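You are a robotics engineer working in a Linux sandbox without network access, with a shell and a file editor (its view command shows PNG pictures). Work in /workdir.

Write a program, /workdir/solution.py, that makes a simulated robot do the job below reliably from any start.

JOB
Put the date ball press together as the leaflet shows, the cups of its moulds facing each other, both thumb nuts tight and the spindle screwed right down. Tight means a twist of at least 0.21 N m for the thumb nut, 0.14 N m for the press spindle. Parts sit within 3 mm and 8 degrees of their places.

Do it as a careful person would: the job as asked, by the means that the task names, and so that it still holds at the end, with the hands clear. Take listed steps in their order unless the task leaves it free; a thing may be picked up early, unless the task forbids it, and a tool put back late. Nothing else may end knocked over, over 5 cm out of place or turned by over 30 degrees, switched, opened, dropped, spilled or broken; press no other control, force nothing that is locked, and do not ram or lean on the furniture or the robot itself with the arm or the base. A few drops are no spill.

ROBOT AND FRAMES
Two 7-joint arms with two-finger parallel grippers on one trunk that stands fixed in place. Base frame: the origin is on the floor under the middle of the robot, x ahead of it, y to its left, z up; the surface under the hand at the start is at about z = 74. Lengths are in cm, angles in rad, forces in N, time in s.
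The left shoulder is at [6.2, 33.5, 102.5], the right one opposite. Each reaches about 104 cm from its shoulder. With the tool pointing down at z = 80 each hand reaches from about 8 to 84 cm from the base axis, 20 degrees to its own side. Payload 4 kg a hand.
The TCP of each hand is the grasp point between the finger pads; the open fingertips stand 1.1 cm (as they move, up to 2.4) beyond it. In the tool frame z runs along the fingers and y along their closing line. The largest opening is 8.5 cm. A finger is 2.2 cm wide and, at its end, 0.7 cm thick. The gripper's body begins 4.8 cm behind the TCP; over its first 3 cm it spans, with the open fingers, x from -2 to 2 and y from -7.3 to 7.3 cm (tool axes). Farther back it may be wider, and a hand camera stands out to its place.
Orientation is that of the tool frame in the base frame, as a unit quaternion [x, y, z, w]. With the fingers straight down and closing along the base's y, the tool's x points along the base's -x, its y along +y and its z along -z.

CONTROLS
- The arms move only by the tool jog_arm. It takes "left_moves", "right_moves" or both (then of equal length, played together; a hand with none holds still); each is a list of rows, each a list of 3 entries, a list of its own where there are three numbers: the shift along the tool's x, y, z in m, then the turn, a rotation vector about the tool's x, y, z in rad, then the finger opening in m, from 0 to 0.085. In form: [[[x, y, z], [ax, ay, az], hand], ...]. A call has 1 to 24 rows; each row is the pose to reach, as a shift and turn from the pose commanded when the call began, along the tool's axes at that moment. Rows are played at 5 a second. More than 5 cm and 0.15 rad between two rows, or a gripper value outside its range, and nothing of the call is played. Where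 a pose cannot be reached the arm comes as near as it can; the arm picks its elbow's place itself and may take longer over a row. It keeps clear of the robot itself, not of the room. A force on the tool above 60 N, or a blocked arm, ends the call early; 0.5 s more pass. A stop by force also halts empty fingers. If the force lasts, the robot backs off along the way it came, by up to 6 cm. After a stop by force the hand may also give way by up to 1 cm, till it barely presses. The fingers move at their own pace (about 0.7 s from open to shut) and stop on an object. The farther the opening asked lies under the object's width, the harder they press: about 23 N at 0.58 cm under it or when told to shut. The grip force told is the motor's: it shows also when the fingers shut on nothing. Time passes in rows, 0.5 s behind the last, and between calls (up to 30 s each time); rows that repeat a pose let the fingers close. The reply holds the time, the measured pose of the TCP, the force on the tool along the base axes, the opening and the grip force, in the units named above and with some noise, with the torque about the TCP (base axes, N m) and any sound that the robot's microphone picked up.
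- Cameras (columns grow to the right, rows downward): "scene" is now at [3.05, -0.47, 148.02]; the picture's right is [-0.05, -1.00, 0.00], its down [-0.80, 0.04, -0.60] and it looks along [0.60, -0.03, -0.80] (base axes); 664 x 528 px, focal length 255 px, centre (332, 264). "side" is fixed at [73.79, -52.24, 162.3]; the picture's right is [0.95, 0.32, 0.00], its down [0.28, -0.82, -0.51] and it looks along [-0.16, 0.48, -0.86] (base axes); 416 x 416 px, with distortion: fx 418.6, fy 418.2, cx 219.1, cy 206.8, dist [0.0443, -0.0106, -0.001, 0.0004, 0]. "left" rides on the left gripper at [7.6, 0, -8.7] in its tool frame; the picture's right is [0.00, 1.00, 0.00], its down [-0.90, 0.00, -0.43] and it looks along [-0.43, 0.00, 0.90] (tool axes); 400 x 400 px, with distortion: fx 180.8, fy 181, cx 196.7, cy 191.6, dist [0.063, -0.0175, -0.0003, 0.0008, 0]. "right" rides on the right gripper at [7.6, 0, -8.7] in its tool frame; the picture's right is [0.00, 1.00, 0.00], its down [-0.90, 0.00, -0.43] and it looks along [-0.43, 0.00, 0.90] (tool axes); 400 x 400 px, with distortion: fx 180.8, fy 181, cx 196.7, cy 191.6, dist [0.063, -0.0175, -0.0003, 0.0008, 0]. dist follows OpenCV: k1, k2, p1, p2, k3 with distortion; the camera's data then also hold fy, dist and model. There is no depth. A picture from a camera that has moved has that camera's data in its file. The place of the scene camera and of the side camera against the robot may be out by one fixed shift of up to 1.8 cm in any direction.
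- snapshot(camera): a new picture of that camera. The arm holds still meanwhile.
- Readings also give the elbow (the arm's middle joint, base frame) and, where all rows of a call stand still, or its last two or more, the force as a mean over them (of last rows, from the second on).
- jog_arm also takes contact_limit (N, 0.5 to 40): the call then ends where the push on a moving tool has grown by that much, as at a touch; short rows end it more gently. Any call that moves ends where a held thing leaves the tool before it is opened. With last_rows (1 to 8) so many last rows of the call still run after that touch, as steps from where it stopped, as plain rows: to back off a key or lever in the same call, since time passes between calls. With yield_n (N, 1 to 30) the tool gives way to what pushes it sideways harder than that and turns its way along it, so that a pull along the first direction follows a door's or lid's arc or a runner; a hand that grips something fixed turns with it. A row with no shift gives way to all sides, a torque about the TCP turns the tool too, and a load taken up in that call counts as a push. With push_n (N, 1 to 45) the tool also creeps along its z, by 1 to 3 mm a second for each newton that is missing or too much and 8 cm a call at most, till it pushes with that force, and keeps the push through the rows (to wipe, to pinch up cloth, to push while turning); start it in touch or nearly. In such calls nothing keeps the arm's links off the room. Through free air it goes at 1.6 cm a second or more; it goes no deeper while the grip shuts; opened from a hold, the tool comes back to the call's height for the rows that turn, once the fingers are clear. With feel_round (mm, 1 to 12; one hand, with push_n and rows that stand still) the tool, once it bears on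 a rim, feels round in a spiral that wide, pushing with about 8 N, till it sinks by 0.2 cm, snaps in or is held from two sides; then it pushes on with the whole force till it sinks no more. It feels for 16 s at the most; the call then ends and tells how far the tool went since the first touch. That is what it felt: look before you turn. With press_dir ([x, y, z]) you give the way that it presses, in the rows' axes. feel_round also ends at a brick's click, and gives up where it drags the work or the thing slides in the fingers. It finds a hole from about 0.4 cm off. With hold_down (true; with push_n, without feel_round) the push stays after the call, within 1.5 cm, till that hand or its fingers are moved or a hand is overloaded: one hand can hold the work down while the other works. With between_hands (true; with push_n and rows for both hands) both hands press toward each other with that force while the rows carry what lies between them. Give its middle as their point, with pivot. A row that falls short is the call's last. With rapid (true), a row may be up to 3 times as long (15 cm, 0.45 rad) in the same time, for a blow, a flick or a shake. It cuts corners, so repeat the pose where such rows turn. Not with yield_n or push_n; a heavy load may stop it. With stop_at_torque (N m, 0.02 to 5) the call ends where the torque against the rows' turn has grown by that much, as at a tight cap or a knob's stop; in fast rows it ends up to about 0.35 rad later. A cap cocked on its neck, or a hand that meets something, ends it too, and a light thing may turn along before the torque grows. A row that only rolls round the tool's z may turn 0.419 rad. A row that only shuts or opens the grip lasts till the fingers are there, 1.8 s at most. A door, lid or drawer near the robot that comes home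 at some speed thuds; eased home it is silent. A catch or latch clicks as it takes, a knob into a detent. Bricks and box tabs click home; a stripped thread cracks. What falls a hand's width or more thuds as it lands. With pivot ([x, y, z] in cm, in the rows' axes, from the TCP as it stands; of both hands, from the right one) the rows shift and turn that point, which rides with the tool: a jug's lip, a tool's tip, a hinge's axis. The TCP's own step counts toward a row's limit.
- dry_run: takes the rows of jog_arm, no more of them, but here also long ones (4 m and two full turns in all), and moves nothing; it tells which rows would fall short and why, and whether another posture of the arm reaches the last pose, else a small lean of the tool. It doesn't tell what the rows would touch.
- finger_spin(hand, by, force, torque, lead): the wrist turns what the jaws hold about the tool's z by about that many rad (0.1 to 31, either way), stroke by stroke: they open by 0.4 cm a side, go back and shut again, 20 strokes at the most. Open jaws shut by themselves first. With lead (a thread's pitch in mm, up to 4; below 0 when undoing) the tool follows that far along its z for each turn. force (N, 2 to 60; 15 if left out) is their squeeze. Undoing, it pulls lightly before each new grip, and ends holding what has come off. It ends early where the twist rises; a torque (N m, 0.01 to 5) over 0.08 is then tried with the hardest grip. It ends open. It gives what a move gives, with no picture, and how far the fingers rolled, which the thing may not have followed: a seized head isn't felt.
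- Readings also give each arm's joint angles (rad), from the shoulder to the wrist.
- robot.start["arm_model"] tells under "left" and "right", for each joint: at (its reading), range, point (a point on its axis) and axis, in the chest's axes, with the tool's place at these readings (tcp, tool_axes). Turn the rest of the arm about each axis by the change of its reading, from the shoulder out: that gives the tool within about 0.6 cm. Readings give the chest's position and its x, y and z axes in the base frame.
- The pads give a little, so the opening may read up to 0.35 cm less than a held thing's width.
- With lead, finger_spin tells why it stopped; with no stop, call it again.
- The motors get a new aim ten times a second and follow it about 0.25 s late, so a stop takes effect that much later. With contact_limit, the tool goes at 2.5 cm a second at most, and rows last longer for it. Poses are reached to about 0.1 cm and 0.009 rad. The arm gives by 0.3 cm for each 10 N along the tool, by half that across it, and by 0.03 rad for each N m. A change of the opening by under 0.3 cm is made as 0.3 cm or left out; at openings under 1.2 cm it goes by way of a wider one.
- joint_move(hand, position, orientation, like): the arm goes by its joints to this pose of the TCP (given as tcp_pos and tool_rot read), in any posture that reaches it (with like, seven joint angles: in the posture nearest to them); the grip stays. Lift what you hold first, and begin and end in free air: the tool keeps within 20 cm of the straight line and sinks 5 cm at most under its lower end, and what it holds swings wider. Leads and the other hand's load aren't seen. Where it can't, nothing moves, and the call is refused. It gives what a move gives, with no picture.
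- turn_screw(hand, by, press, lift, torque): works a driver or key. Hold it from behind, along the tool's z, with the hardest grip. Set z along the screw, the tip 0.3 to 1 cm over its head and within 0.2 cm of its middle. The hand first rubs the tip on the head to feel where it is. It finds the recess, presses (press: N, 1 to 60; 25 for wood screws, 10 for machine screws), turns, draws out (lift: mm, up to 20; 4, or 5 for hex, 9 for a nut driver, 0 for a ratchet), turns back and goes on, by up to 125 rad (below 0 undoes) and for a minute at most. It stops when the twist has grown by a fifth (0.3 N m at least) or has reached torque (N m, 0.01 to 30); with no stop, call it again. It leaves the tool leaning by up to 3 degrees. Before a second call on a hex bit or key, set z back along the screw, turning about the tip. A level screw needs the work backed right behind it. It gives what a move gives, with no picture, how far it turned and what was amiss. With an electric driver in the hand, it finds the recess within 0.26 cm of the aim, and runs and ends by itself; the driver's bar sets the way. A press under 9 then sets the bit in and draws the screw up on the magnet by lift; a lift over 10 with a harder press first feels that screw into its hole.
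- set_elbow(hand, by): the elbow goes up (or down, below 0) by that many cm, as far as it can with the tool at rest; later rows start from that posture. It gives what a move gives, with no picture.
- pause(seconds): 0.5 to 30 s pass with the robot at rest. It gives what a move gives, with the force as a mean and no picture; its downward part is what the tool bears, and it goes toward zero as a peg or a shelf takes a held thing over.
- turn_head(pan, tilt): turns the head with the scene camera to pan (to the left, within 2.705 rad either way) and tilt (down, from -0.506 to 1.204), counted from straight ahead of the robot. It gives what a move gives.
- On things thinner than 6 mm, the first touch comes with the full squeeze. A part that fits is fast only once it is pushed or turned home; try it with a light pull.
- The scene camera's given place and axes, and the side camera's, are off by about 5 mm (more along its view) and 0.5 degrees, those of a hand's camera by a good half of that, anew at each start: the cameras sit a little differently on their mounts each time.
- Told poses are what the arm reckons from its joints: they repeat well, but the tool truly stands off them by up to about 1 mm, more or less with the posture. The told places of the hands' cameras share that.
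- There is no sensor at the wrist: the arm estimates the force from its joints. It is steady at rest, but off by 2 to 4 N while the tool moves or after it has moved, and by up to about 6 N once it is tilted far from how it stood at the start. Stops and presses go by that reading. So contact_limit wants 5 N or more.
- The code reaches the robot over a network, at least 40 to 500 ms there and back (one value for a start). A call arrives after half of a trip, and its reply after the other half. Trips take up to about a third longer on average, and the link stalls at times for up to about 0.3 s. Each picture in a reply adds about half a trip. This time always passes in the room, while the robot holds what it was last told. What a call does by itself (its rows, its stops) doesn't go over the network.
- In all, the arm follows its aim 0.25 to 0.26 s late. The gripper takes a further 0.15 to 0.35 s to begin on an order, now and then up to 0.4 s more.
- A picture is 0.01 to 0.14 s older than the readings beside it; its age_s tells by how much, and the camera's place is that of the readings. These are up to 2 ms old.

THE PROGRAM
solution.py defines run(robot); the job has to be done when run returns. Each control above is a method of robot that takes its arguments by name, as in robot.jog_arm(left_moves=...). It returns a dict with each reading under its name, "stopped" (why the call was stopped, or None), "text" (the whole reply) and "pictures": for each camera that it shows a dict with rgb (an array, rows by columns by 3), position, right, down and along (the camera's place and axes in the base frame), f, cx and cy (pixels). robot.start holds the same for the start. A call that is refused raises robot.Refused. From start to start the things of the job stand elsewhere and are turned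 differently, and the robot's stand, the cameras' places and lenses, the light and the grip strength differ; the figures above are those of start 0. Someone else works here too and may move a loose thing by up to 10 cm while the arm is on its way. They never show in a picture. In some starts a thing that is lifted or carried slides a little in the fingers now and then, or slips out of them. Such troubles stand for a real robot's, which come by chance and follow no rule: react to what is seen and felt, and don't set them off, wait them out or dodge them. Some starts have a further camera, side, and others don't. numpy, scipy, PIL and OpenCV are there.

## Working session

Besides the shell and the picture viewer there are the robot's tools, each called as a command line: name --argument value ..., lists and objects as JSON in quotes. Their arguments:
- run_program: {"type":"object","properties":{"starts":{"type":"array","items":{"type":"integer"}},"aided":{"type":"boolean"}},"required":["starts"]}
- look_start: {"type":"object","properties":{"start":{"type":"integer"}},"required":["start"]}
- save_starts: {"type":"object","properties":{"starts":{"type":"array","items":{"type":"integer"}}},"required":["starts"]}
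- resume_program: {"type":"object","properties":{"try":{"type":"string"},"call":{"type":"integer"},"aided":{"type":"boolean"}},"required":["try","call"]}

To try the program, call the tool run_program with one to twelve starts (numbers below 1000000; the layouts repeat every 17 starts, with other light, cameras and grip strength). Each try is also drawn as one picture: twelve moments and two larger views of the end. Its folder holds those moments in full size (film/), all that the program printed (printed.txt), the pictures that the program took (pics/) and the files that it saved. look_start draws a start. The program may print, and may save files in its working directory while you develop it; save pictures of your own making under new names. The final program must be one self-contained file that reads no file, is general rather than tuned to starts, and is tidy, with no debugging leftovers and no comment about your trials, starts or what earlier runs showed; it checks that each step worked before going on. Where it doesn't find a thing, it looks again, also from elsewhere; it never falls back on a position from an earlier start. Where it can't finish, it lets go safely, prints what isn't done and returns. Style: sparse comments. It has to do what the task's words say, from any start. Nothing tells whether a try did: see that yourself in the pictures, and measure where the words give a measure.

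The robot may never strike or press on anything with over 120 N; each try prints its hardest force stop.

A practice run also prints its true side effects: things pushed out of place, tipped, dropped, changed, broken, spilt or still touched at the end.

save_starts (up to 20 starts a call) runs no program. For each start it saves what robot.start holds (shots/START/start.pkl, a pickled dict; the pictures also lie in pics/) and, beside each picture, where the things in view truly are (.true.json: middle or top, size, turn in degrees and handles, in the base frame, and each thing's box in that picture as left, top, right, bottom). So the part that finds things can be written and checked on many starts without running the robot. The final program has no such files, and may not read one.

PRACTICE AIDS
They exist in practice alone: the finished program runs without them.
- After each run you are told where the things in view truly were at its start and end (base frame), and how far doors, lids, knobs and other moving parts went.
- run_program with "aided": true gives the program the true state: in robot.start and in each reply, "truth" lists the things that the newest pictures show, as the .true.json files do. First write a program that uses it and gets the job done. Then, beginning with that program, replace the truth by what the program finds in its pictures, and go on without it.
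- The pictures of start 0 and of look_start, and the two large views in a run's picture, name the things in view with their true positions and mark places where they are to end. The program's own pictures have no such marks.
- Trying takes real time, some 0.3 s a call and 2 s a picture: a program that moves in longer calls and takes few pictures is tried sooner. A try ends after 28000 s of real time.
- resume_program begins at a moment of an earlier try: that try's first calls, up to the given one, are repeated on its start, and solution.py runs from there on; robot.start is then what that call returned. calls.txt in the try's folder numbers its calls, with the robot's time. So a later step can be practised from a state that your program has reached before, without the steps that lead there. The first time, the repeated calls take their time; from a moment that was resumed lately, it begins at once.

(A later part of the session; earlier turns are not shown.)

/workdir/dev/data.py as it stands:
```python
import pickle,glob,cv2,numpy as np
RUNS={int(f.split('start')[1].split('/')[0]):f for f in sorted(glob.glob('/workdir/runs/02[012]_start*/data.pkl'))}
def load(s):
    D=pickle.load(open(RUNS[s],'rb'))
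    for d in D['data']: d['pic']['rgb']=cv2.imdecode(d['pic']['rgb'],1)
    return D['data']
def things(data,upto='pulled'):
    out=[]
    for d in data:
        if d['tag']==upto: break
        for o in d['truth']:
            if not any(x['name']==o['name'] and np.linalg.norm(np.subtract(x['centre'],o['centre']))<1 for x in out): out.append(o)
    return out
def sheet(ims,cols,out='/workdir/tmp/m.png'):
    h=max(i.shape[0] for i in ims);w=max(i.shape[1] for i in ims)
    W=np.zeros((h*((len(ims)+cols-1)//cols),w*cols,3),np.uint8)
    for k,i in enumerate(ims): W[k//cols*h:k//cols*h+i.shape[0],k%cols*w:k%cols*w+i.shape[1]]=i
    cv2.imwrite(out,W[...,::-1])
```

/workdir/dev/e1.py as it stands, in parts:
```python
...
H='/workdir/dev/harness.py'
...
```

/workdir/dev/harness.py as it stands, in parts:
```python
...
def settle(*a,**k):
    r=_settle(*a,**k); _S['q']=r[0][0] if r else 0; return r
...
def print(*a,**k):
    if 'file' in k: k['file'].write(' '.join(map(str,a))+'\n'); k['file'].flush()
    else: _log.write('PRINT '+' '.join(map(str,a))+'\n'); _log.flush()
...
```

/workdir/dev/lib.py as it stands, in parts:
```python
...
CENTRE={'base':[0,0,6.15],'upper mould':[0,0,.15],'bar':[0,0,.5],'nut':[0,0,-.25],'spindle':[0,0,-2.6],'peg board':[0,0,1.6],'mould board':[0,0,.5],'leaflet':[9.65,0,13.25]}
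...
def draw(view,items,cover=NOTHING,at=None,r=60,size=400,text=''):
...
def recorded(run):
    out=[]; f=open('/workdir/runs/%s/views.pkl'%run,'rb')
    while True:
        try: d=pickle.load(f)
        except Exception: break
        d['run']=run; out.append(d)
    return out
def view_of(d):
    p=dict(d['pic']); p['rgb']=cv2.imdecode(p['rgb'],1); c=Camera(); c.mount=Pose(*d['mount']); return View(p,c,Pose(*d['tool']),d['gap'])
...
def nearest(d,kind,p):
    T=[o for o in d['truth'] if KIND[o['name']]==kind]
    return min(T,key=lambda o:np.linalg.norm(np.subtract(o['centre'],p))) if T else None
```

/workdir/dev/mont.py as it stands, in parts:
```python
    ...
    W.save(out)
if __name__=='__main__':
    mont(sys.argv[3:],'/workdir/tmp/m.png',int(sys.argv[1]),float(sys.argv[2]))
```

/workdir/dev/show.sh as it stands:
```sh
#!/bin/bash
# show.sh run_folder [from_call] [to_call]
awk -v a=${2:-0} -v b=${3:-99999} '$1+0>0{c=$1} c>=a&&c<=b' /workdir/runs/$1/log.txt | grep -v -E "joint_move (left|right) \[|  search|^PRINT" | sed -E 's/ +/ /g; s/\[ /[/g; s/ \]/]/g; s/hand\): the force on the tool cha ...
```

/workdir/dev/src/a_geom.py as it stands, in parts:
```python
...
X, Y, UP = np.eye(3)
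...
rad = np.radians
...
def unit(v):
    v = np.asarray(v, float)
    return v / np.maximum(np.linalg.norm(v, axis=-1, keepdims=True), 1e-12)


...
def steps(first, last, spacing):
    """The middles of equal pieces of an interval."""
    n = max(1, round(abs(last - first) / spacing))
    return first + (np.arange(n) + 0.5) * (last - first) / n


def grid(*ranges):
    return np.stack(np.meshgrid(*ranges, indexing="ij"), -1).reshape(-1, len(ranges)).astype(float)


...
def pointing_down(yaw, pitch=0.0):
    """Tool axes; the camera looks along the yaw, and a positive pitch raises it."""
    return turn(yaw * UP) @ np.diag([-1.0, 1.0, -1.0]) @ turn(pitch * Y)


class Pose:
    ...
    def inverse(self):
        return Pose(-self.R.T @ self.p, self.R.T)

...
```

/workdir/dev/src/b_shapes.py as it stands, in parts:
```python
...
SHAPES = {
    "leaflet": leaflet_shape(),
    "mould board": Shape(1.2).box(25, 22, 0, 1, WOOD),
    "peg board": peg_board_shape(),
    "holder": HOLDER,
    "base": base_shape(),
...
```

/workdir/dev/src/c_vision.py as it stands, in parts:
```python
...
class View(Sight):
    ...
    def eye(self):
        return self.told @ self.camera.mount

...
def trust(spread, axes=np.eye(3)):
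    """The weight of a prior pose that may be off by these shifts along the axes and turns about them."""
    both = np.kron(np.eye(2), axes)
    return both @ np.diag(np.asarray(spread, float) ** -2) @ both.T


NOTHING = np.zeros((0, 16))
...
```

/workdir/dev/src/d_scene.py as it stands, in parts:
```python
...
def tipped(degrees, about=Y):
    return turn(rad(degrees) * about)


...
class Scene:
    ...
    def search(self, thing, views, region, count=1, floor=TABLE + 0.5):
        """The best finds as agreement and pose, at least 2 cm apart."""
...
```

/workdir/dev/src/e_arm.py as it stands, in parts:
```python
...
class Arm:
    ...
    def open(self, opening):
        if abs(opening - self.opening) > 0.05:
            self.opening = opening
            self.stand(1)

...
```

```bash
cd /workdir; for s in 36 37 34; do c=$(grep -m1 "ADD spindle" runs/024_start$s/log.txt | awk '{print $1}'); echo == $s; W=160 dev/show.sh 024_start$s $c | head -26; done
```

```text
== 36
 367 1153.8 press q0.65 base [48.47 0.14 80.16] err [0.07 -0.06 0.06] t0/0 dyaw 0.7
 367 1153.8 height -0.02 q0.83 nut [40.68 -0.11 85.88] err [-0.02 -0.01 -0.02] t1/0
 367 1153.8 ADD spindle [0. 0. 15.9] cpu 59 real 1319
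 371 1160.3 examine right spindle [57.68 -23.07 78.3] err [-0.02 -0.07 -0.] t0/0
 371 1160.3 grasp right cost 0.00 direct w 4.4 open 6.0 lean 0 yaw 351 room [3. 3.]
 374 1165.2 again q0.59 spindle [57.7 -23.05 78.29] err [0. -0.05 -0.01] t0/0
 379 1176.8 took gap 4.56 force 38.8 [0.06 0. 1.11] pitch 0.1
 381 1182.4 mount
 382 1182.4 hold q0.63 [-0.16 -0.01 1.8] pitch 23.6 spindle [58.94 -23.33 95.91] err [1.24 -0.23 -0.49] t24/1
 382 1182.4 way_in yaw 343 lean 24 short 0.0
 384 1186.0 hold q0.59 [-0.22 -0.03 1.78] pitch 23.9 spindle [49.6 3.97 91.93] err [1. -0.33 -0.97] t0/24
 386 1188.5 hold q0.62 [-0.34 -0.01 1.76] pitch 46.1 spindle [48.39 -4.09 92.06] err [1.99 -0.69 -0.74] t22/24
 388 1190.7 hold q0.58 [-0.36 -0.02 1.77] pitch 47.3 spindle [49.65 -0.22 90.58] err [2.05 -0.72 -0.82] t24/24
 391 1196.5 start_thread base [48.42 0.16 80.17] err [0.02 -0.04 0.07] t0/0 dyaw 0.6 off [0.06 0.08 3.11]
 392 1201.7 threaded False [0.03 0.05 -0.8]
 393 1205.5 TROUBLE the spindle did not go on (q0.49)
 393 1205.5 ADD spindle [0. 0. 15.9] cpu 61 real 1364
 395 1208.0 TROUBLE the right arm fell short (q0.49)
 395 1208.0 ADD spindle [0. 0. 15.9] cpu 61 real 1366
 396 1209.0 TROUBLE the right arm fell short (q0.49)
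 396 1209.0 ADD spindle [0. 0. 15.9] cpu 61 real 1367
 397 1210.2 TROUBLE the right arm fell short (q0.49)
 397 1210.2 ADD spindle [0. 0. 15.9] cpu 61 real 1368
 398 1211.2 TROUBLE the right arm fell short (q0.49)
 398 1211.2 ADD spindle [0. 0. 15.9] cpu 61 real 1369
 399 1212.3 TROUBLE the right arm fell short (q0.49)
== 37
 389 1082.7 press q0.69 base [47.68 -0.62 80.16] err [-0.02 -0.02 0.06] t0/0 dyaw 0.3
 389 1082.7 height -0.05 q0.79 nut [55.1 -3.28 85.86] err [0.1 -0.08 -0.04] t1/0
 389 1082.7 ADD spindle [0. 0. 15.9] cpu 58 real 1365
 393 1087.5 examine right spindle [48.41 -22.71 77.37] err [0.01 -0.01 -0.13] t93/95
 393 1087.5 grasp right cost 5.66 direct w 4.4 open 6.0 lean 34 yaw 226 room [0.14 1.93]
 396 1095.6 again q0.59 spindle [48.31 -22.8 77.42] err [-0.09 -0.1 -0.08] t94/95
 402 1106.4 took gap 4.59 force 34.6 [0.46 0. 1.54] pitch 70.0
 404 1111.4 mount
 405 1111.4 hold q0.49 [0.41 0. 1.57] pitch 70.3 spindle [48.2 -22.81 95.3] err [-0.1 -0.11 -0.] t95/95
 405 1111.4 way_in yaw 240 lean 70 short 0.0
 406 1113.0 TROUBLE joint_move was refused: it found no way there; nothing moved (q0.49)
 406 1113.0 ADD spindle [0. 0. 15.9] cpu 61 real 1388
 411 1122.0 examine left base [47.71 -0.57 80.18] err [0.01 0.03 0.08] t0/0 dyaw 0.0
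 412 1126.9 mount
 413 1126.9 hold q0.49 [0.15 0.01 1.58] pitch 47.1 spindle [36.89 -43.48 98.58] err [-0.11 0.12 -1.02] t47/71
 413 1126.9 way_in yaw 300 lean 47 short 0.0
 415 1131.0 hold q0.45 [0.28 0.03 1.4] pitch 48.7 spindle [51.13 1.34 92.19] err [-0.37 0.54 -0.31] t1/23
 417 1132.9 hold q0.63 [-0.03 0.04 1.79] pitch 25.6 spindle [43.77 -1.7 91.87] err [-1.03 1.6 -0.63] t21/24
 419 1134.5 hold q0.66 [-0.06 0.04 1.78] pitch 22.9 spindle [47.25 0.31 90.3] err [-1.05 1.71 -0.6] t24/24
 420 1136.7 start_thread base [47.73 -0.63 80.15] err [0.03 -0.03 0.05] t0/0 dyaw 0.1 off [0. 0.04 3.12]
 421 1141.7 threaded False [-0.07 0.07 -0.81]
 422 1145.5 TROUBLE the spindle did not go on (q0.79)
 422 1145.5 set_down
 428 1158.7 ADD spindle [0. 0. 15.9] cpu 63 real 1429
 437 1169.7 examine right spindle [34.51 -12.15 77.3] err [0.01 -0.05 -0.] t180/180
 437 1169.7 no grasp right
== 34
 385 1241.0 press q0.60 base [47.24 -2.71 80.19] err [-0.16 -0.11 0.09] t0/0 dyaw -0.1
 385 1241.0 height 0.02 q0.71 nut [54.63 -5.47 85.96] err [-0.07 -0.07 0.06] t2/0
 385 1241.0 ADD spindle [0. 0. 15.9] cpu 58 real 1387
 389 1247.6 examine right spindle [59.96 -29.4 78.3] err [-0.04 -0.1 -0.] t0/0
 389 1247.6 grasp right cost 0.00 direct w 4.4 open 6.0 lean 0 yaw 341 room [3. 3.]
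 392 1252.9 again q0.60 spindle [59.99 -29.42 78.29] err [-0.01 -0.12 -0.01] t1/0
 398 1266.8 took gap 4.57 force 40.5 [-0.03 0. 1.12] pitch 0.1
 400 1272.6 mount
 401 1272.6 hold q0.67 [-0.19 -0.02 1.35] pitch 0.2 spindle [60.13 -29.44 96.1] err [0.23 -0.14 -0.2] t1/1
 401 1272.6 way_in yaw 339 lean 0 short 0.0
 403 1276.8 hold q0.66 [-0.2 -0.03 1.36] pitch 0.4 spindle [48.64 1. 91.78] err [0.14 -0.1 -0.22] t1/1
 405 1279.6 hold q0.65 [-0.3 -0.03 1.53] pitch 0.2 spindle [45.79 -6.44 91.81] err [0.29 -0.14 -0.39] t0/1
 407 1282.2 hold q0.65 [-0.19 -0.01 1.36] pitch 0.7 spindle [47.25 -2.73 90.44] err [0.15 -0.13 -0.26] t1/1
 408 1284.8 start_thread base [47.37 -2.63 80.16] err [-0.03 -0.03 0.06] t0/0 dyaw 0.0 off [0.02 0.01 3.09]
 409 1290.1 jog_arm right [47.38 -2.62 91.01] F [1.5, 0.8, 0.0] gap 4.57 [] touch
 412 1297.8 jog_arm right [47.34 -2.62 91.01] F [4.6, 1.3, -0.8] gap 4.57 [] touch
 413 1305.9 jog_arm right feel [47.35 -2.61 91.] F [1.3, -1.1, 0.5] gap 4.57 ['the right tool went since the first touch: [0.01, 0.0, -0.01]'] ht hand): it sank
 414 1307.8 jog_arm right [47.35 -2.61 91.01] F [1.7, 0.3, -1.1] gap 4.57 [] touch
 415 1309.4 threaded True [0.16 -0.06 -0.27]
 422 1319.8 press q0.59 base [47.33 -2.68 80.17] err [-0.07 -0.08 0.07] t0/0 dyaw 0.1
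 422 1319.8 height -0.05 q0.73 spindle [47.25 -2.49 87.28] err [-0.05 0.11 -0.02] t5/0
 430 1404.0 finger_spin right [47.36 -2.58 90.56] F [1.8, 1.0, 0.0] gap 6.73 ['fingers rolled: 17.802'] 
 431 1466.3 finger_spin right [47.35 -2.62 90.28] F [1.3, 0.9, -0.9] gap 6.73 ['fingers rolled: 12.566'] 
 432 1520.5 finger_spin right [47.34 -2.61 90.24] F [0.5, -1.4, -1.0] gap 6.73 ['fingers rolled: 7.418'] the twist at the wrist rose to the torque asked for
 433 1533.4 finger_spin right [47.31 -2.6 90.31] F [1.3, 0.5, -0.5] gap 6.73 ['fingers rolled: 0.035'] the twist at the wrist rose to the torque asked for
 440 1546.2 press q0.61 base [47.33 -2.67 80.19] err [-0.07 -0.07 0.09] t0/0 dyaw 0.1
```

```bash
cd /workdir/dev; cat > t13.py <<'E'
from lib import *
ims=[]
for run in sys.argv[1:]:
    n=0
    for d in recorded(run):
        if d['load'] and d['load'][0]=='spindle':
            n+=1
            if n not in(1,4): continue
            v=view_of(d); o=nearest(d,'spindle',v.tool.p); T=v.tool; c=T.inverse(o['centre'])
            pitch=70 if c[0]<-1 else 0
            R0=pointing_down(0,rad(pitch)).T; true=Pose(c-R0@CENTRE['spindle'],R0)
            ims.append(draw(v,[],at=T(true.p),r=70,size=300,text='%s %d'%(run[-2:],d['call'])))
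            ims.append(draw(v,[(SHAPES['spindle'],T@true)],at=T(true.p),r=70,size=300))
sheet(ims[:16],4)
E
python3 t13.py 024_start36 024_start37 024_start34 024_start35
```

```text
(no output)
```

View /workdir/tmp/m.png

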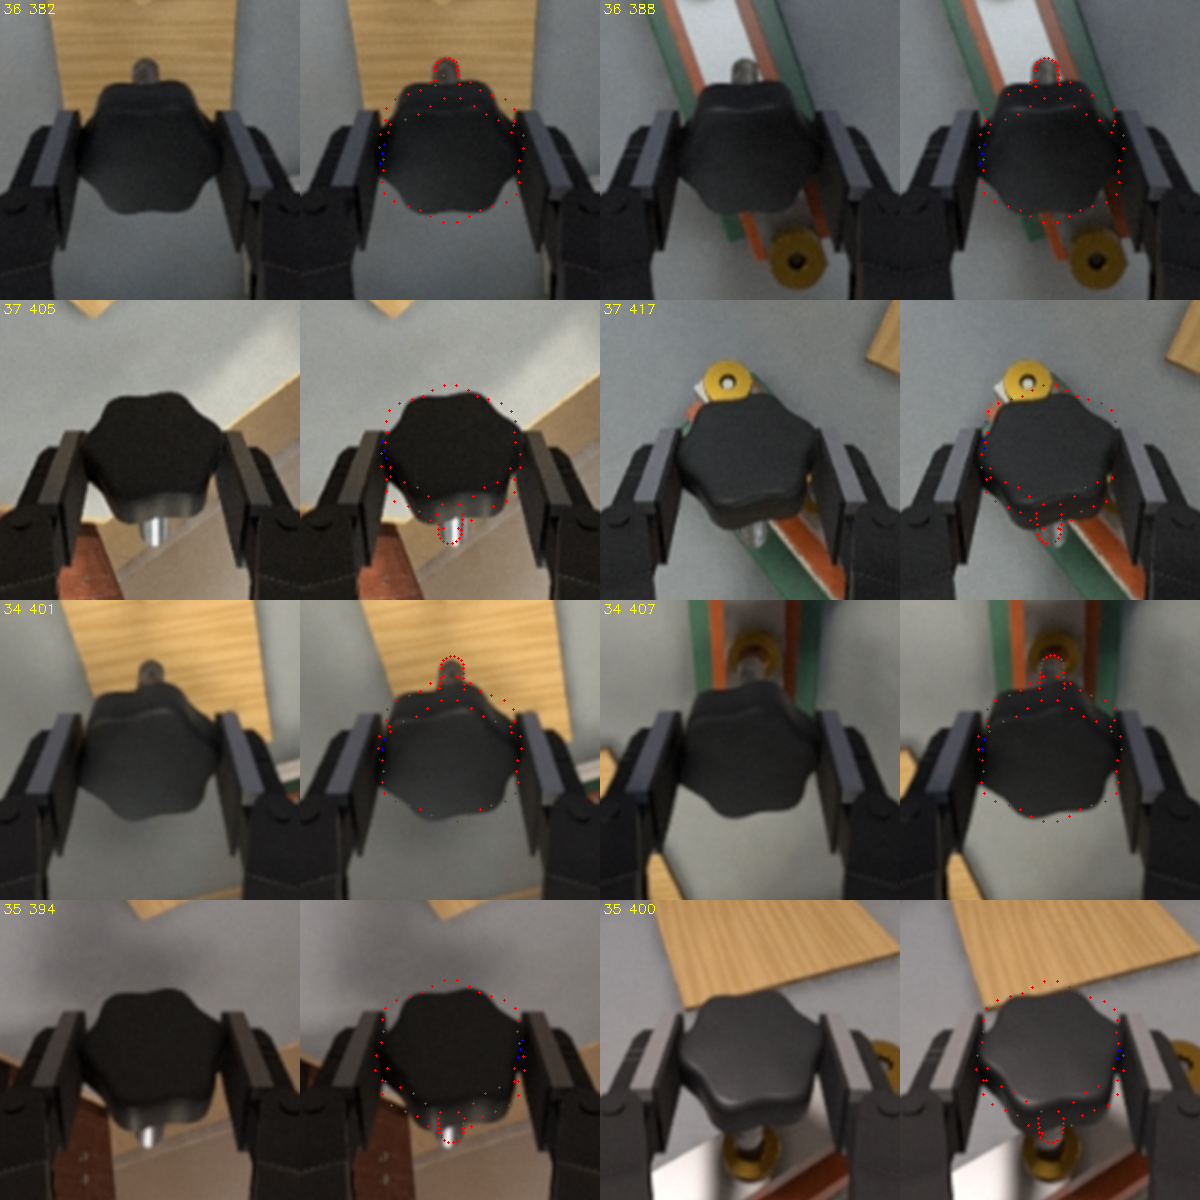

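```bash
cd /workdir/dev; cat > t14.py <<'E'
from lib import *
import os
def cases():
    out=[]
    for run in sorted(r for r in os.listdir('../runs') if r.startswith('024')):
        prev=None; n=0
        for d in recorded(run):
            if d['load'] and d['load'][0]=='spindle':
                n+=1
                if n<=4: out.append(d)
    return out
import re
def takes(run):
    L=open('../runs/%s/log.txt'%run).read(); L=L[L.index('ADD spindle'):]
    m=re.search(r'took gap \S+ force \S+ \[([^\]]*)\] pitch (\S+)',L); return np.array(m.group(1).split(),float),float(m.group(2))
if __name__=='__main__':
    C=cases()
    for d in C: d['take']=takes(d['run'])
    pickle.dump(C,open('../tmp/spindle.pkl','wb'))
    for d in C:
        T=Pose(*d['tool']); o=nearest(d,'spindle',T.p); c=T.inverse(o['centre']); p,pitch=d['take']
        a=unit(c-p); print(d['run'][-2:],d['call'],p,pitch,'centre',c,'len %.2f'%np.linalg.norm(c-p),'pitch %.0f roll %.0f'%(np.degrees(np.arctan2(-a[0],a[2])),np.degrees(np.arcsin(a[1]))),'tilt',o['tilt'],'gap',d['gap'])
E
python3 t14.py
```

```text
34 401 [-0.03  0.    1.12] 0.1 centre [0.07 0.03 3.75] len 2.63 pitch -2 roll 1 tilt 1 gap 4.57
34 403 [-0.03  0.    1.12] 0.1 centre [-0.01  0.02  3.74] len 2.62 pitch -0 roll 0 tilt 1 gap 4.57
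34 405 [-0.03  0.    1.12] 0.1 centre [0.03 0.   3.74] len 2.62 pitch -1 roll 0 tilt 1 gap 4.57
34 407 [-0.03  0.    1.12] 0.1 centre [0.03 0.06 3.7 ] len 2.58 pitch -1 roll 1 tilt 1 gap 4.57
35 394 [-0.02  0.    1.1 ] 70.3 centre [-2.29 -0.03  1.87] len 2.40 pitch 71 roll -1 tilt 95 gap 4.56
35 396 [-0.02  0.    1.1 ] 70.3 centre [-2.26 -0.04  1.82] len 2.35 pitch 72 roll -1 tilt 2 gap 4.56
35 398 [-0.02  0.    1.1 ] 70.3 centre [-2.24 -0.06  1.88] len 2.35 pitch 71 roll -1 tilt 2 gap 4.56
35 400 [-0.02  0.    1.1 ] 70.3 centre [-2.28 -0.01  1.91] len 2.40 pitch 70 roll -0 tilt 2 gap 4.56
36 382 [0.06 0.   1.11] 0.1 centre [0.06 0.03 3.7 ] len 2.59 pitch 0 roll 1 tilt 1 gap 4.56
36 384 [0.06 0.   1.11] 0.1 centre [ 0.07 -0.01  3.7 ] len 2.59 pitch -0 roll -0 tilt 24 gap 4.56
36 386 [0.06 0.   1.11] 0.1 centre [0.01 0.05 3.74] len 2.63 pitch 1 roll 1 tilt 24 gap 4.56
36 388 [0.06 0.   1.11] 0.1 centre [0.05 0.07 3.65] len 2.55 pitch 0 roll 2 tilt 24 gap 4.56
37 405 [0.46 0.   1.54] 70.0 centre [-1.9   0.02  2.4 ] len 2.51 pitch 70 roll 1 tilt 95 gap 4.59
37 413 [0.46 0.   1.54] 70.0 centre [-1.91  0.05  2.33] len 2.50 pitch 72 roll 1 tilt 71 gap 4.59
37 415 [0.46 0.   1.54] 70.0 centre [-1.89  0.08  2.43] len 2.52 pitch 69 roll 2 tilt 23 gap 4.59
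37 417 [0.46 0.   1.54] 70.0 centre [-1.99  0.12  2.31] len 2.57 pitch 73 roll 3 tilt 24 gap 4.55
38 417 [-0.01  0.    1.06] 0.2 centre [-0.09  0.    3.64] len 2.58 pitch 2 roll 0 tilt 1 gap 4.56
38 419 [-0.01  0.    1.06] 0.2 centre [-0.15  0.06  3.71] len 2.66 pitch 3 roll 1 tilt 3 gap 4.56
38 421 [-0.01  0.    1.06] 0.2 centre [-0.04  0.06  3.64] len 2.58 pitch 1 roll 1 tilt 2 gap 4.56
38 423 [-0.01  0.    1.06] 0.2 centre [-0.08  0.03  3.63] len 2.57 pitch 2 roll 1 tilt 3 gap 4.56
39 442 [-0.04  0.    1.2 ] 0.2 centre [-0.18 -0.03  3.73] len 2.53 pitch 3 roll -1 tilt 0 gap 4.59
39 444 [-0.04  0.    1.2 ] 0.2 centre [-0.21 -0.01  3.73] len 2.54 pitch 4 roll -0 tilt 1 gap 4.59
39 446 [-0.04  0.    1.2 ] 0.2 centre [-0.21  0.04  3.76] len 2.57 pitch 4 roll 1 tilt 0 gap 4.59
39 448 [-0.04  0.    1.2 ] 0.2 centre [-0.25 -0.03  3.79] len 2.60 pitch 5 roll -1 tilt 1 gap 4.59
40 627 [-0.04  0.    1.19] 65.0 centre [-2.28 -0.07  2.18] len 2.45 pitch 66 roll -2 tilt 95 gap 4.52
40 629 [-0.04  0.    1.19] 65.0 centre [-2.19 -0.07  2.18] len 2.37 pitch 65 roll -2 tilt 11 gap 4.52
40 633 [-0.04  0.    1.19] 65.0 centre [-2.27 -0.1   2.18] len 2.44 pitch 66 roll -2 tilt 11 gap 4.52
40 635 [-0.04  0.    1.19] 65.0 centre [-2.27 -0.05  2.24] len 2.47 pitch 65 roll -1 tilt 11 gap 4.52
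41 503 [-0.46  0.    1.15] 69.7 centre [-2.83 -0.05  2.07] len 2.54 pitch 69 roll -1 tilt 95 gap 4.52
41 505 [-0.46  0.    1.15] 69.7 centre [-3.36 -0.01  2.12] len 3.06 pitch 71 roll -0 tilt 15 gap 4.45
41 509 [-0.46  0.    1.15] 69.7 centre [-3.34 -0.03  2.12] len 3.04 pitch 71 roll -1 tilt 15 gap 4.45
41 511 [-0.46  0.    1.15] 69.7 centre [-3.39  0.02  2.13] len 3.09 pitch 71 roll 0 tilt 15 gap 4.45
44 484 [0.03 0.   1.18] 64.7 centre [-2.22 -0.07  2.29] len 2.51 pitch 64 roll -1 tilt 95 gap 4.52
44 486 [0.03 0.   1.18] 64.7 centre [-2.23 -0.02  2.3 ] len 2.52 pitch 64 roll -1 tilt 17 gap 4.52
44 488 [0.03 0.   1.18] 64.7 centre [-2.24  0.01  2.29] len 2.53 pitch 64 roll 0 tilt 17 gap 4.52
44 490 [0.03 0.   1.18] 64.7 centre [-2.27  0.03  2.33] len 2.57 pitch 64 roll 1 tilt 17 gap 4.52
47 400 [0.02 0.   1.1 ] 54.9 centre [-2.49 -0.02  2.73] len 2.99 pitch 57 roll -0 tilt 95 gap 4.56
47 402 [0.02 0.   1.1 ] 54.9 centre [-2.43 -0.07  2.78] len 2.97 pitch 56 roll -1 tilt 7 gap 4.56
47 404 [0.02 0.   1.1 ] 54.9 centre [-2.43 -0.06  2.74] len 2.95 pitch 56 roll -1 tilt 7 gap 4.56
47 406 [0.02 0.   1.1 ] 54.9 centre [-2.48 -0.06  2.8 ] len 3.03 pitch 56 roll -1 tilt 7 gap 4.56
48 409 [0.03 0.   1.11] 0.1 centre [-0.05 -0.12  3.73] len 2.62 pitch 2 roll -3 tilt 2 gap 4.56
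48 411 [0.03 0.   1.11] 0.1 centre [-0.07 -0.17  3.58] len 2.48 pitch 2 roll -4 tilt 14 gap 4.56
48 413 [0.03 0.   1.11] 0.1 centre [-0.05 -0.15  3.66] len 2.55 pitch 2 roll -3 tilt 14 gap 4.56
48 415 [0.03 0.   1.11] 0.1 centre [-0.06 -0.19  3.6 ] len 2.50 pitch 2 roll -4 tilt 14 gap 4.56
50 435 [0.04 0.   1.09] 0.0 centre [-0.06  0.01  3.68] len 2.59 pitch 2 roll 0 tilt 0 gap 4.61
50 437 [0.04 0.   1.09] 0.0 centre [-0.05 -0.03  3.74] len 2.65 pitch 2 roll -1 tilt 1 gap 4.61
50 439 [0.04 0.   1.09] 0.0 centre [-0.04  0.04  3.7 ] len 2.61 pitch 2 roll 1 tilt 1 gap 4.61
50 441 [0.04 0.   1.09] 0.0 centre [-0.04  0.03  3.69] len 2.60 pitch 2 roll 1 tilt 1 gap 4.61
```

```bash
cd /workdir/dev; cat > t15.py <<'E'
from lib import *
C=pickle.load(open('../tmp/spindle.pkl','rb')); shape=SHAPES['spindle']; ims=[]; E=[]
for d in C:
    v=view_of(d); T=v.tool; o=nearest(d,'spindle',T.p); c=T.inverse(o['centre']); p,pitch=d['take']
    hold=Pose(p,pointing_down(0,rad(pitch)).T)
    ray=unit((hold.p-T.inverse(v.eye.p))*[1,0,1]); across=np.cross(Y,ray)
    side=np.cross(Y,hold.axis)
    guesses=[T@Pose(hold.p,tipped(dp)@tipped(r,side)@hold.R@tipped(s,UP)) for dp,r,s in grid([-3,0,3],[-3,0,3],range(0,60,10))]
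    shifts=steps(-.8,.8,.06)[:,None]*across
    st=block_diag(trust([.5,.05,.002]*2,T.R@np.c_[across,Y,ray])[:3,:3],trust([.03,.03,.3]*2,T.R@np.c_[side,Y,hold.axis])[:3,:3])
    t0=time.time(); q,P=settle(shape,guesses,shifts@T.R.T,[v],NOTHING,st)[0]; H=T.inverse@P
    e=H(CENTRE['spindle'])-c; a=-H.axis
    print(d['run'][-2:],d['call'],'q%.2f'%q,'shift %+.2f'%((H.p-p)@across),'dpitch %+.1f roll %+.1f'%(np.degrees(np.arctan2(-a[0],a[2]))-pitch,np.degrees(np.arcsin(a[1]))),'centre err side %+.2f y %+.2f axis %+.2f'%(e@side,e[1],e@hold.axis),'| take side %+.2f y %+.2f'%((hold(CENTRE['spindle'])-c)@side,-c[1]))
    ims.append(draw(v,[(shape,P)],at=T(p),r=55,size=200,text='%s %d'%(d['run'][-2:],d['call'])))
sheet(ims[::2],6)
E
python3 t15.py
```

```text
34 401 q0.59 shift -0.00 dpitch -1.3 roll +0.3 centre err side +0.05 y -0.07 axis +0.03 | take side +0.10 y -0.03
34 403 q0.58 shift +0.03 dpitch -2.5 roll -3.3 centre err side -0.11 y -0.23 axis +0.01 | take side +0.02 y -0.02
34 405 q0.54 shift +0.09 dpitch +1.2 roll +0.3 centre err side +0.05 y -0.02 axis -0.04 | take side +0.07 y -0.00
34 407 q0.53 shift +0.01 dpitch -1.5 roll +0.5 centre err side -0.01 y -0.04 axis -0.03 | take side +0.06 y -0.06
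35 394 q0.52 shift -0.03 dpitch +0.9 roll +0.3 centre err side +0.02 y +0.01 axis -0.21 | take side -0.04 y +0.03
35 396 q0.68 shift -0.02 dpitch +4.0 roll -2.1 centre err side +0.12 y -0.02 axis -0.25 | take side -0.08 y +0.04
35 398 q0.69 shift -0.01 dpitch +5.4 roll -1.9 centre err side +0.25 y +0.01 axis -0.24 | take side -0.01 y +0.06
35 400 q0.63 shift +0.01 dpitch +2.8 roll -1.2 centre err side +0.12 y -0.00 axis -0.19 | take side -0.00 y +0.01
36 382 q0.48 shift +0.13 dpitch +1.2 roll +0.1 centre err side -0.05 y -0.05 axis -0.09 | take side +0.00 y -0.03
36 384 q0.56 shift -0.02 dpitch -1.2 roll +0.7 centre err side -0.02 y -0.02 axis -0.00 | take side +0.02 y +0.01
36 386 q0.55 shift +0.01 dpitch -1.7 roll -0.0 centre err side -0.13 y -0.04 axis +0.03 | take side -0.04 y -0.05
36 388 q0.55 shift -0.01 dpitch -0.4 roll +0.1 centre err side -0.01 y -0.07 axis -0.05 | take side -0.01 y -0.07
37 405 q0.55 shift -0.02 dpitch +0.2 roll +2.7 centre err side +0.02 y +0.12 axis -0.10 | take side -0.00 y -0.02
37 413 q0.48 shift -0.11 dpitch +1.7 roll +3.6 centre err side +0.10 y +0.09 axis -0.16 | take side -0.07 y -0.05
37 415 q0.59 shift -0.06 dpitch +1.3 roll +0.8 centre err side +0.14 y +0.01 axis -0.12 | take side +0.04 y -0.08
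37 417 q0.65 shift -0.21 dpitch +2.3 roll +2.0 centre err side +0.16 y -0.01 axis -0.15 | take side -0.11 y -0.12
38 417 q0.51 shift -0.03 dpitch -0.3 roll +0.3 centre err side -0.07 y +0.00 axis -0.00 | take side -0.08 y -0.00
38 419 q0.56 shift -0.01 dpitch -2.4 roll +0.5 centre err side -0.23 y -0.07 axis +0.06 | take side -0.13 y -0.06
38 421 q0.56 shift -0.01 dpitch -2.9 roll +1.2 centre err side -0.15 y -0.03 axis -0.01 | take side -0.02 y -0.06
38 423 q0.51 shift -0.01 dpitch -1.7 roll +0.4 centre err side -0.13 y -0.00 axis -0.02 | take side -0.06 y -0.03
39 442 q0.51 shift +0.15 dpitch +1.8 roll +0.9 centre err side -0.17 y +0.09 axis -0.16 | take side -0.13 y +0.03
39 444 q0.45 shift +0.02 dpitch -4.2 roll -3.2 centre err side -0.37 y -0.16 axis -0.07 | take side -0.16 y +0.01
39 446 q0.49 shift +0.05 dpitch -4.3 roll +3.6 centre err side -0.40 y +0.09 axis -0.06 | take side -0.16 y -0.04
39 448 q0.56 shift +0.01 dpitch -6.9 roll +1.0 centre err side -0.52 y +0.07 axis +0.00 | take side -0.20 y +0.03
40 627 q0.65 shift -0.22 dpitch +1.6 roll +0.8 centre err side +0.21 y +0.17 axis -0.25 | take side -0.05 y +0.07
40 629 q0.65 shift -0.25 dpitch -3.8 roll -3.2 centre err side +0.04 y -0.04 axis -0.34 | take side -0.01 y +0.07
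40 633 q0.64 shift -0.19 dpitch +1.7 roll +1.7 centre err side +0.20 y +0.22 axis -0.25 | take side -0.04 y +0.10
40 635 q0.58 shift -0.18 dpitch +3.3 roll -2.4 centre err side +0.32 y -0.05 axis -0.21 | take side +0.01 y +0.05
41 503 q0.48 shift +0.09 dpitch -2.6 roll +5.0 centre err side -0.15 y +0.30 axis -0.00 | take side +0.04 y +0.05
41 505 q0.44 shift -0.16 dpitch +1.8 roll +0.8 centre err side +0.13 y +0.02 axis +0.38 | take side -0.10 y +0.01
41 509 q0.46 shift -0.26 dpitch +5.4 roll -1.2 centre err side +0.39 y -0.06 axis +0.32 | take side -0.08 y +0.03
41 511 q0.54 shift -0.54 dpitch -3.8 roll +3.6 centre err side +0.21 y +0.17 axis +0.24 | take side -0.09 y -0.02
44 484 q0.53 shift -0.03 dpitch +1.5 roll -0.1 centre err side +0.14 y +0.06 axis -0.11 | take side +0.04 y +0.07
44 486 q0.54 shift -0.04 dpitch +3.2 roll -0.2 centre err side +0.23 y +0.13 axis -0.09 | take side +0.05 y +0.02
44 488 q0.49 shift -0.05 dpitch -3.9 roll -3.8 centre err side -0.10 y -0.10 axis -0.08 | take side +0.04 y -0.01
44 490 q0.51 shift -0.19 dpitch -1.4 roll -3.4 centre err side +0.15 y -0.13 axis -0.11 | take side +0.05 y -0.03
47 400 q0.45 shift -0.21 dpitch +3.0 roll -0.4 centre err side +0.23 y +0.08 axis +0.33 | take side -0.11 y +0.02
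47 402 q0.32 shift +0.03 dpitch -3.1 roll -0.1 centre err side -0.20 y +0.12 axis +0.38 | take side -0.04 y +0.07
47 404 q0.27 shift +0.20 dpitch +2.9 roll +1.1 centre err side -0.12 y +0.09 axis +0.41 | take side -0.06 y +0.06
47 406 q0.33 shift +0.05 dpitch +0.7 roll +3.7 centre err side -0.06 y +0.21 axis +0.44 | take side -0.05 y +0.06
48 409 q0.48 shift +0.08 dpitch +2.9 roll +0.7 centre err side +0.00 y +0.23 axis -0.02 | take side -0.07 y +0.12
48 411 q0.56 shift -0.19 dpitch -1.5 roll -3.7 centre err side -0.01 y +0.04 axis -0.01 | take side -0.10 y +0.17
48 413 q0.57 shift -0.15 dpitch -4.8 roll +4.4 centre err side -0.17 y +0.40 axis +0.05 | take side -0.07 y +0.15
48 415 q0.51 shift -0.14 dpitch -2.4 roll -0.6 centre err side -0.09 y +0.23 axis -0.02 | take side -0.09 y +0.19
50 435 q0.61 shift -0.06 dpitch -1.6 roll +0.1 centre err side -0.13 y -0.02 axis +0.03 | take side -0.10 y -0.01
50 437 q0.64 shift -0.05 dpitch -3.4 roll -0.1 centre err side -0.20 y +0.04 axis +0.09 | take side -0.09 y +0.03
50 439 q0.60 shift -0.08 dpitch -2.4 roll +0.8 centre err side -0.12 y +0.01 axis +0.06 | take side -0.08 y -0.04
50 441 q0.62 shift -0.10 dpitch -2.4 roll +0.2 centre err side -0.12 y -0.01 axis +0.06 | take side -0.08 y -0.03
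```

View /workdir/tmp/m.png

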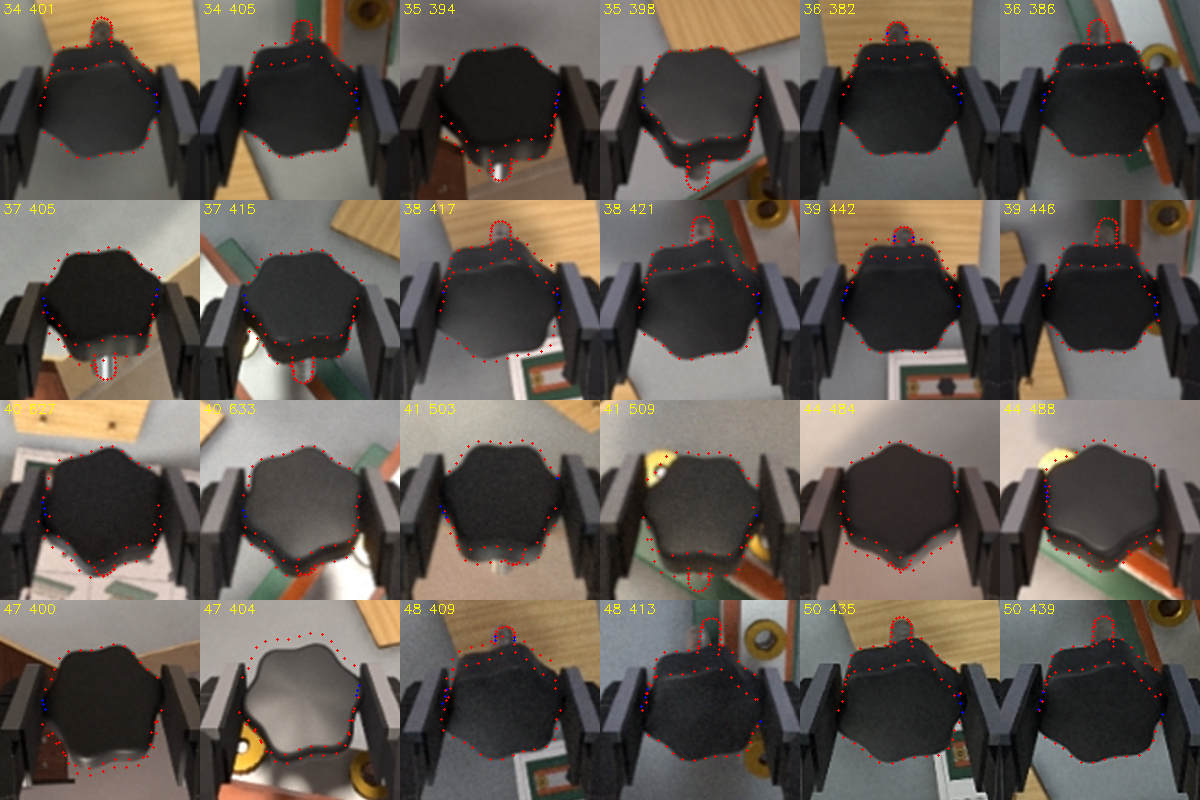

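```bash
cd /workdir; export W=150; dev/show.sh 024_start39 285 345 | grep -v " hold q" | head -24; echo ======; dev/show.sh 024_start40 135 345 | grep -v -E " hold q|press q| mount" | head -70
```

```text
 286 526.7 mount
 287 526.7 way_in yaw 10 lean 0 short 0.0
 296 536.8 start_thread base [47.78 8.61 80.14] err [-0.12 -0.09 0.04] t0/0 dyaw -0.6 off [0.03 0.02 1.18]
 297 539.0 jog_arm right [40.09 9.92 88.62] F [0.1, -0.6, 0.3] gap 2.59 [] touch
 298 540.5 jog_arm right [40.25 9.99 88.97] F [1.4, 1.1, 5.0] gap 2.59 [] touch
 299 541.9 threaded True [0.11 0.07 0.24]
 306 551.2 press q0.63 base [47.77 8.63 80.14] err [-0.13 -0.07 0.04] t0/0 dyaw -0.4
 306 551.2 height None q0.06 nut [40.21 9.99 86.93] err [-1.09 -0.21 0.53] t0/58
 306 551.2 TROUBLE the nut is not seen at its place (q0.06)
 306 551.2 ADD nut [7.8 0. 12.95] cpu 56 real 545
 310 554.7 press q0.62 base [47.77 8.61 80.13] err [-0.13 -0.09 0.03] t0/0 dyaw -0.5
 310 554.7 height None q0.05 nut [40.21 9.99 86.93] err [-1.09 -0.21 0.53] t0/58
 315 563.8 examine left nut [41.27 10.05 86.28] err [-0.03 -0.15 -0.12] t63/58
 315 563.8 grasp left cost 1.99 direct w 2.8 open 4.4 lean 8 yaw 207 room [11.81 0.95]
 320 580.5 again q0.64 nut [41.22 10.03 86.28] err [-0.08 -0.17 -0.12] t62/58
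 326 590.9 took gap 2.59 force 39.3 [-0.03 0. 1.87] pitch 55.5
 328 594.8 mount
 329 594.8 way_in yaw 210 lean 55 short 0.0
 338 604.6 start_thread base [47.87 8.48 80.15] err [-0.03 -0.22 0.05] t0/0 dyaw -0.7 off [0.02 0.04 1.14]
 339 607.2 jog_arm left [39.01 9.12 87.79] F [0.8, -0.2, 0.2] gap 2.59 [] touch
 342 613.8 jog_arm left [38.98 9.12 87.81] F [-1.8, -1.0, 1.6] gap 2.59 [] touch
 343 619.9 jog_arm left feel [38.98 9.1 87.79] F [-1.5, -0.8, 0.1] gap 2.59 ['the left tool went since the first touch: [0.0, -0.01, -0.01]'] ft hand)
 344 621.2 jog_arm left [38.99 9.11 87.79] F [-0.5, 0.8, -2.1] gap 2.59 [] touch
 345 622.4 threaded True [0.11 0.09 -0.25]
======
 138 317.4 examine right spring [61.5 -17.8 76.2] err [0.2 0. 0.] t0/0
 138 317.4 grasp right cost 0.00 direct w 1.8 open 3.4 lean 0 yaw 360 room [0.79 3.]
 141 323.6 TROUBLE the spring is no longer where it was (q0.00)
 141 323.6 ADD spring [7.8 0. 5.2] cpu 41 real 358
 150 336.0 examine right spring [55.79 -26.01 76.1] err [0.19 -0.01 -0.1] t0/0
 150 336.0 grasp right cost 0.00 direct w 1.8 open 3.4 lean 0 yaw 345 room [0.66 2.24]
 153 343.3 again q0.15 spring [55.77 -26.09 76.1] err [0.17 -0.09 -0.1] t0/0
 159 354.7 took gap 1.83 force 28.5 [0.05 -0. 1.87] pitch 0.1
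 162 359.9 way_in yaw 343 lean 0 short 0.8
 169 368.9 push_home base [48.61 0.58 80.12] err [0.21 -0.12 0.02] t0/0 dyaw 0.2 off [-0.03 0. 8.37]
 171 379.4 pushed True [-0.03 0. -0.03]
 180 391.9 height None q0.36 spring [56.36 1.01 79.94] err [0.26 -0.09 0.74] t0/0
 180 391.9 TROUBLE the spring is not seen at its place (q0.36)
 180 391.9 ADD spring [7.8 0. 5.2] cpu 48 real 419
 184 396.1 height None q0.37 spring [56.36 1.01 79.94] err [0.26 -0.09 0.74] t0/0
 189 406.5 examine left spring [56.26 1.21 79.2] err [0.16 0.11 0.] t0/0
 189 406.5 grasp left cost 0.73 direct w 1.8 open 3.4 lean 15 yaw 345 room [4.49 0.3]
 195 420.7 again q0.71 spring [56.52 1.13 79.2] err [0.42 0.03 0.] t0/0
 201 432.1 took gap 1.83 force 29.0 [-0.04 0. 1.91] pitch 15.0
 204 436.9 way_in yaw 343 lean 15 short 0.0
 204 436.9 TROUBLE no posture of the left arm gets there (q0.62)
 204 436.9 ADD spring [7.8 0. 5.2] cpu 55 real 455
 212 451.9 examine right base [48.59 0.64 80.13] err [0.19 -0.06 0.03] t0/0 dyaw 0.0
 214 456.5 way_in yaw 63 lean 15 short 0.0
 223 469.4 push_home base [48.47 0.72 80.14] err [0.07 0.02 0.04] t0/0 dyaw -0.0 off [-0.02 -0.04 9.12]
 226 481.8 pushed True [0.03 -0.04 0.09]
 235 493.9 height 0.22 q0.59 spring [56.22 1.14 79.38] err [0.12 0.04 0.18] t0/0
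 235 493.9 ADD spring [-7.8 0. 5.2] cpu 57 real 514
 240 504.7 examine right spring [74.15 -23.35 74.88] err [0.15 -0.05 -0.03] t90/90
 240 504.7 grasp right cost 4.31 direct w 1.8 open 3.4 lean 20 yaw 12 room [0.49 1.49]
 243 510.6 again q0.16 spring [74.21 -23.23 74.88] err [0.21 0.07 -0.03] t90/90
 248 520.7 took gap 1.83 force 28.7 [0.56 0. 2.19] pitch 69.9
 251 525.8 way_in yaw 323 lean 70 short 0.8
 263 544.7 push_home base [48.61 0.55 80.15] err [0.21 -0.15 0.05] t0/0 dyaw -1.0 off [-0.04 -0.03 8.33]
 265 555.3 pushed True [-0.07 -0.05 -0.04]
 274 569.2 height None q0.26 spring [40.75 0.24 79.97] err [0.15 -0.06 0.77] t0/180
 274 569.2 TROUBLE the spring is not seen at its place (q0.26)
 274 569.2 ADD spring [-7.8 0. 5.2] cpu 60 real 582
 278 573.3 height None q0.27 spring [40.75 0.24 79.97] err [0.15 -0.06 0.77] t0/180
 283 583.1 examine left spring [40.8 0.44 79.2] err [0.2 0.14 0.] t0/180
 283 583.1 grasp left cost 0.73 direct w 1.8 open 3.4 lean 15 yaw 345 room [4.49 0.33]
 288 597.0 again q0.80 spring [41.08 0.32 79.2] err [0.48 0.02 0.] t0/180
 292 605.9 took gap 1.83 force 28.7 [-0.06 0. 1.88] pitch 15.1
 295 610.7 way_in yaw 343 lean 15 short 0.0
 304 620.9 push_home base [48.49 0.8 80.16] err [0.09 0.1 0.06] t0/0 dyaw -0.1 off [0.04 -0.04 9.11]
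 306 627.8 jog_arm left [41.19 0.29 86.81] F [0.3, -0.4, 0.8] gap 1.83 [] touch
 307 637.2 jog_arm left feel [41.28 0.11 80.97] F [-0.7, -0.4, 1.8] gap 1.81 ['the left tool went since the first touch: [0.1, -0.17, -5.84]'] ft hand
 307 637.2 pushed False [0.17 -0.17 -1.17]
 309 646.4 TROUBLE the spring did not go on (q0.87)
 309 646.4 ADD spring [-7.8 0. 5.2] cpu 68 real 672
 314 656.4 examine right base [48.6 0.64 80.13] err [0.2 -0.06 0.03] t0/0 dyaw -0.0
 316 660.9 way_in yaw 63 lean 15 short 0.0
 325 672.9 push_home base [48.46 0.77 80.16] err [0.06 0.07 0.06] t0/0 dyaw 0.0 off [0.05 -0.04 9.08]
 327 679.9 jog_arm left [40.97 0.81 86.67] F [-0.9, 0.6, 2.0] gap 1.81 [] touch
 328 685.6 jog_arm left feel [40.95 0.94 81.] F [-1.5, 1.9, 1.0] gap 1.81 ['the left tool went since the first touch: [-0.01, 0.1, -5.68]'] ft hand): 
 328 685.6 pushed False [0.08 0.2 -1.14]
 330 694.8 TROUBLE the spring did not go on (q0.77)
 330 694.8 set_down
 336 708.8 ADD spring [-7.8 0. 5.2] cpu 69 real 756
 341 715.7 examine left spring [37.76 15.41 75.2] err [0.06 0.11 0.] t0/180
 341 715.7 grasp left cost 0.00 direct w 1.8 open 3.4 lean 0 yaw 360 room [0.76 3.]
 344 720.8 again q0.69 spring [37.82 15.37 75.2] err [0.12 0.07 0.] t0/180
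```

```bash
cd /workdir; export W=150; dev/show.sh 024_start40 425 520 | head -36; echo =====; dev/show.sh 024_start41 245 290 | grep -v " hold q"| head -18
```

```text
 427 892.1 hold q0.39 [-0.92 -0.03 3.19] pitch 7.8 bar [48.16 9.88 89.48] err [0.76 -0.02 -1.02] t1/9 dyaw 1.0
 431 897.7 hold q0.39 [-0.92 -0.02 3.14] pitch 8.7 bar [48.92 -8.19 89.55] err [0.82 0.01 -0.85] t2/9 dyaw 1.1
 433 899.8 hold q0.41 [-1.11 -0.04 3.16] pitch 13.8 bar [48.7 0.83 87.98] err [1. 0.03 -0.92] t7/9 dyaw 1.8
 434 901.6 push_home base [48.52 0.76 80.15] err [0.12 0.06 0.05] t0/0 dyaw -0.2 off [-0.02 -0.01 3.37]
 435 904.7 jog_arm left [48.22 0.72 89.19] F [-1.3, -0.3, 1.1] gap 3.0 [] touch
 436 922.0 jog_arm left feel [48.49 0.55 88.85] F [-0.3, 3.2, 7.5] gap 3.0 ['the left tool went since the first touch: [0.26, -0.17, -0.34]'] 
 437 923.2 jog_arm left [48.49 0.55 88.85] F [-0.7, 2.2, 0.9] gap 3.0 [] touch
 438 929.4 jog_arm left feel [49. 0.83 87.92] F [0.5, 1.3, 1.3] gap 3.0 ['the left tool went since the first touch: [0.52, 0.31, -0.92]'] ft hand): it
 438 929.4 pushed False [0.8 0.03 0.18]
 439 930.8 jog_arm left [49. 0.86 87.93] F [0.3, 1.3, 0.6] gap 3.0 [] touch
 446 940.0 press q0.62 base [48.46 0.76 80.14] err [0.06 0.06 0.04] t0/0 dyaw -0.1
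 446 940.0 height None q0.32 bar [49.29 0.82 85.09] err [0.79 0.02 -1.41] t1/6 dyaw 1.7
 446 940.0 TROUBLE the bar is not seen at its place (q0.32)
 446 940.0 ADD bar [0. 0. 10.4] cpu 76 real 1025
 450 944.3 press q0.63 base [48.45 0.77 80.13] err [0.05 0.07 0.03] t0/0 dyaw -0.1
 450 944.3 height None q0.30 bar [49.29 0.82 85.09] err [0.79 0.02 -1.41] t1/6 dyaw 1.7
 454 950.3 examine left bar [48.58 0.9 86.74] err [0.08 0.1 0.24] t6/6 dyaw 0.5
 454 950.3 grasp left cost 0.06 direct w 3.0 open 4.6 lean 6 yaw 2 room [11.98 3.]
 457 955.2 again q0.78 bar [48.58 0.92 86.73] err [0.08 0.12 0.23] t6/6 dyaw 0.5
 463 966.9 took gap 3.0 force 29.3 [-0.03 0. 2.11] pitch 0.2
 464 968.6 jog_arm left [48.71 0.91 88.33] F [-0.8, 0.7, 1.4] gap 3.0 [] touch
 467 973.0 TROUBLE the bar does not come away (q0.78)
 467 973.0 ADD bar [0. 0. 10.4] cpu 78 real 1055
 472 979.4 press q0.57 base [48.45 0.76 80.14] err [0.05 0.06 0.04] t0/0 dyaw -0.1
 472 979.4 height None q0.30 bar [48.61 0.82 86.73] err [0.11 0.02 0.23] t5/6 dyaw -0.0
 476 985.3 examine left bar [48.58 0.87 86.7] err [0.08 0.07 0.2] t6/6 dyaw -0.2
 476 985.3 grasp left cost 0.05 direct w 3.0 open 4.6 lean 6 yaw 2 room [11.97 3.]
 479 990.2 again q0.82 bar [48.55 0.89 86.7] err [0.05 0.09 0.2] t5/6 dyaw -0.2
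 483 999.0 took gap 3.0 force 28.6 [-0. 0. 2.07] pitch 0.1
 484 1000.6 jog_arm left [48.69 0.94 88.27] F [-1.2, 1.5, 0.9] gap 3.0 [] touch
 487 1005.1 TROUBLE the bar does not come away (q0.82)
 487 1005.1 ADD bar [0. 0. 10.4] cpu 80 real 1083
 492 1011.5 press q0.63 base [48.45 0.81 80.14] err [0.05 0.11 0.04] t0/0 dyaw -0.0
 492 1011.5 height 0.14 q0.66 bar [48.36 0.83 85.03] err [-0.04 0.03 0.13] t1/0 dyaw -0.7
 496 1015.7 press q0.67 base [48.46 0.79 80.13] err [0.06 0.09 0.03] t0/0 dyaw -0.0
 496 1015.7 height 0.24 q0.66 bar [48.37 0.76 85.12] err [-0.03 -0.04 0.22] t2/0 dyaw -1.3
=====
 245 473.3 mount
 246 473.3 way_in yaw 19 lean 0 short 0.0
 257 489.6 push_home base [47.32 2.72 80.18] err [0.02 -0.08 0.08] t0/0 dyaw 0.1 off [0.06 0.07 3.27]
 258 494.5 pushed True [0.05 0.08 -0.44]
 265 503.6 press q0.53 base [47.28 2.73 80.17] err [-0.02 -0.07 0.07] t0/0 dyaw 0.2
 265 503.6 height None q0.19 bar [47.36 2.79 84.49] err [-0.04 0.09 0.49] t0/0 dyaw 23.0
 265 503.6 TROUBLE the bar is not seen at its place (q0.19)
 265 503.6 ADD bar [0. 0. 10.4] cpu 53 real 502
 269 507.9 press q0.50 base [47.29 2.71 80.17] err [-0.01 -0.09 0.07] t0/0 dyaw 0.1
 269 507.9 height None q0.20 bar [47.36 2.79 84.49] err [-0.04 0.09 0.49] t0/0 dyaw 23.0
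 277 520.2 examine None bar [47.36 2.79 84.49] err [-0.04 0.09 0.49] t0/0 dyaw 23.0
```

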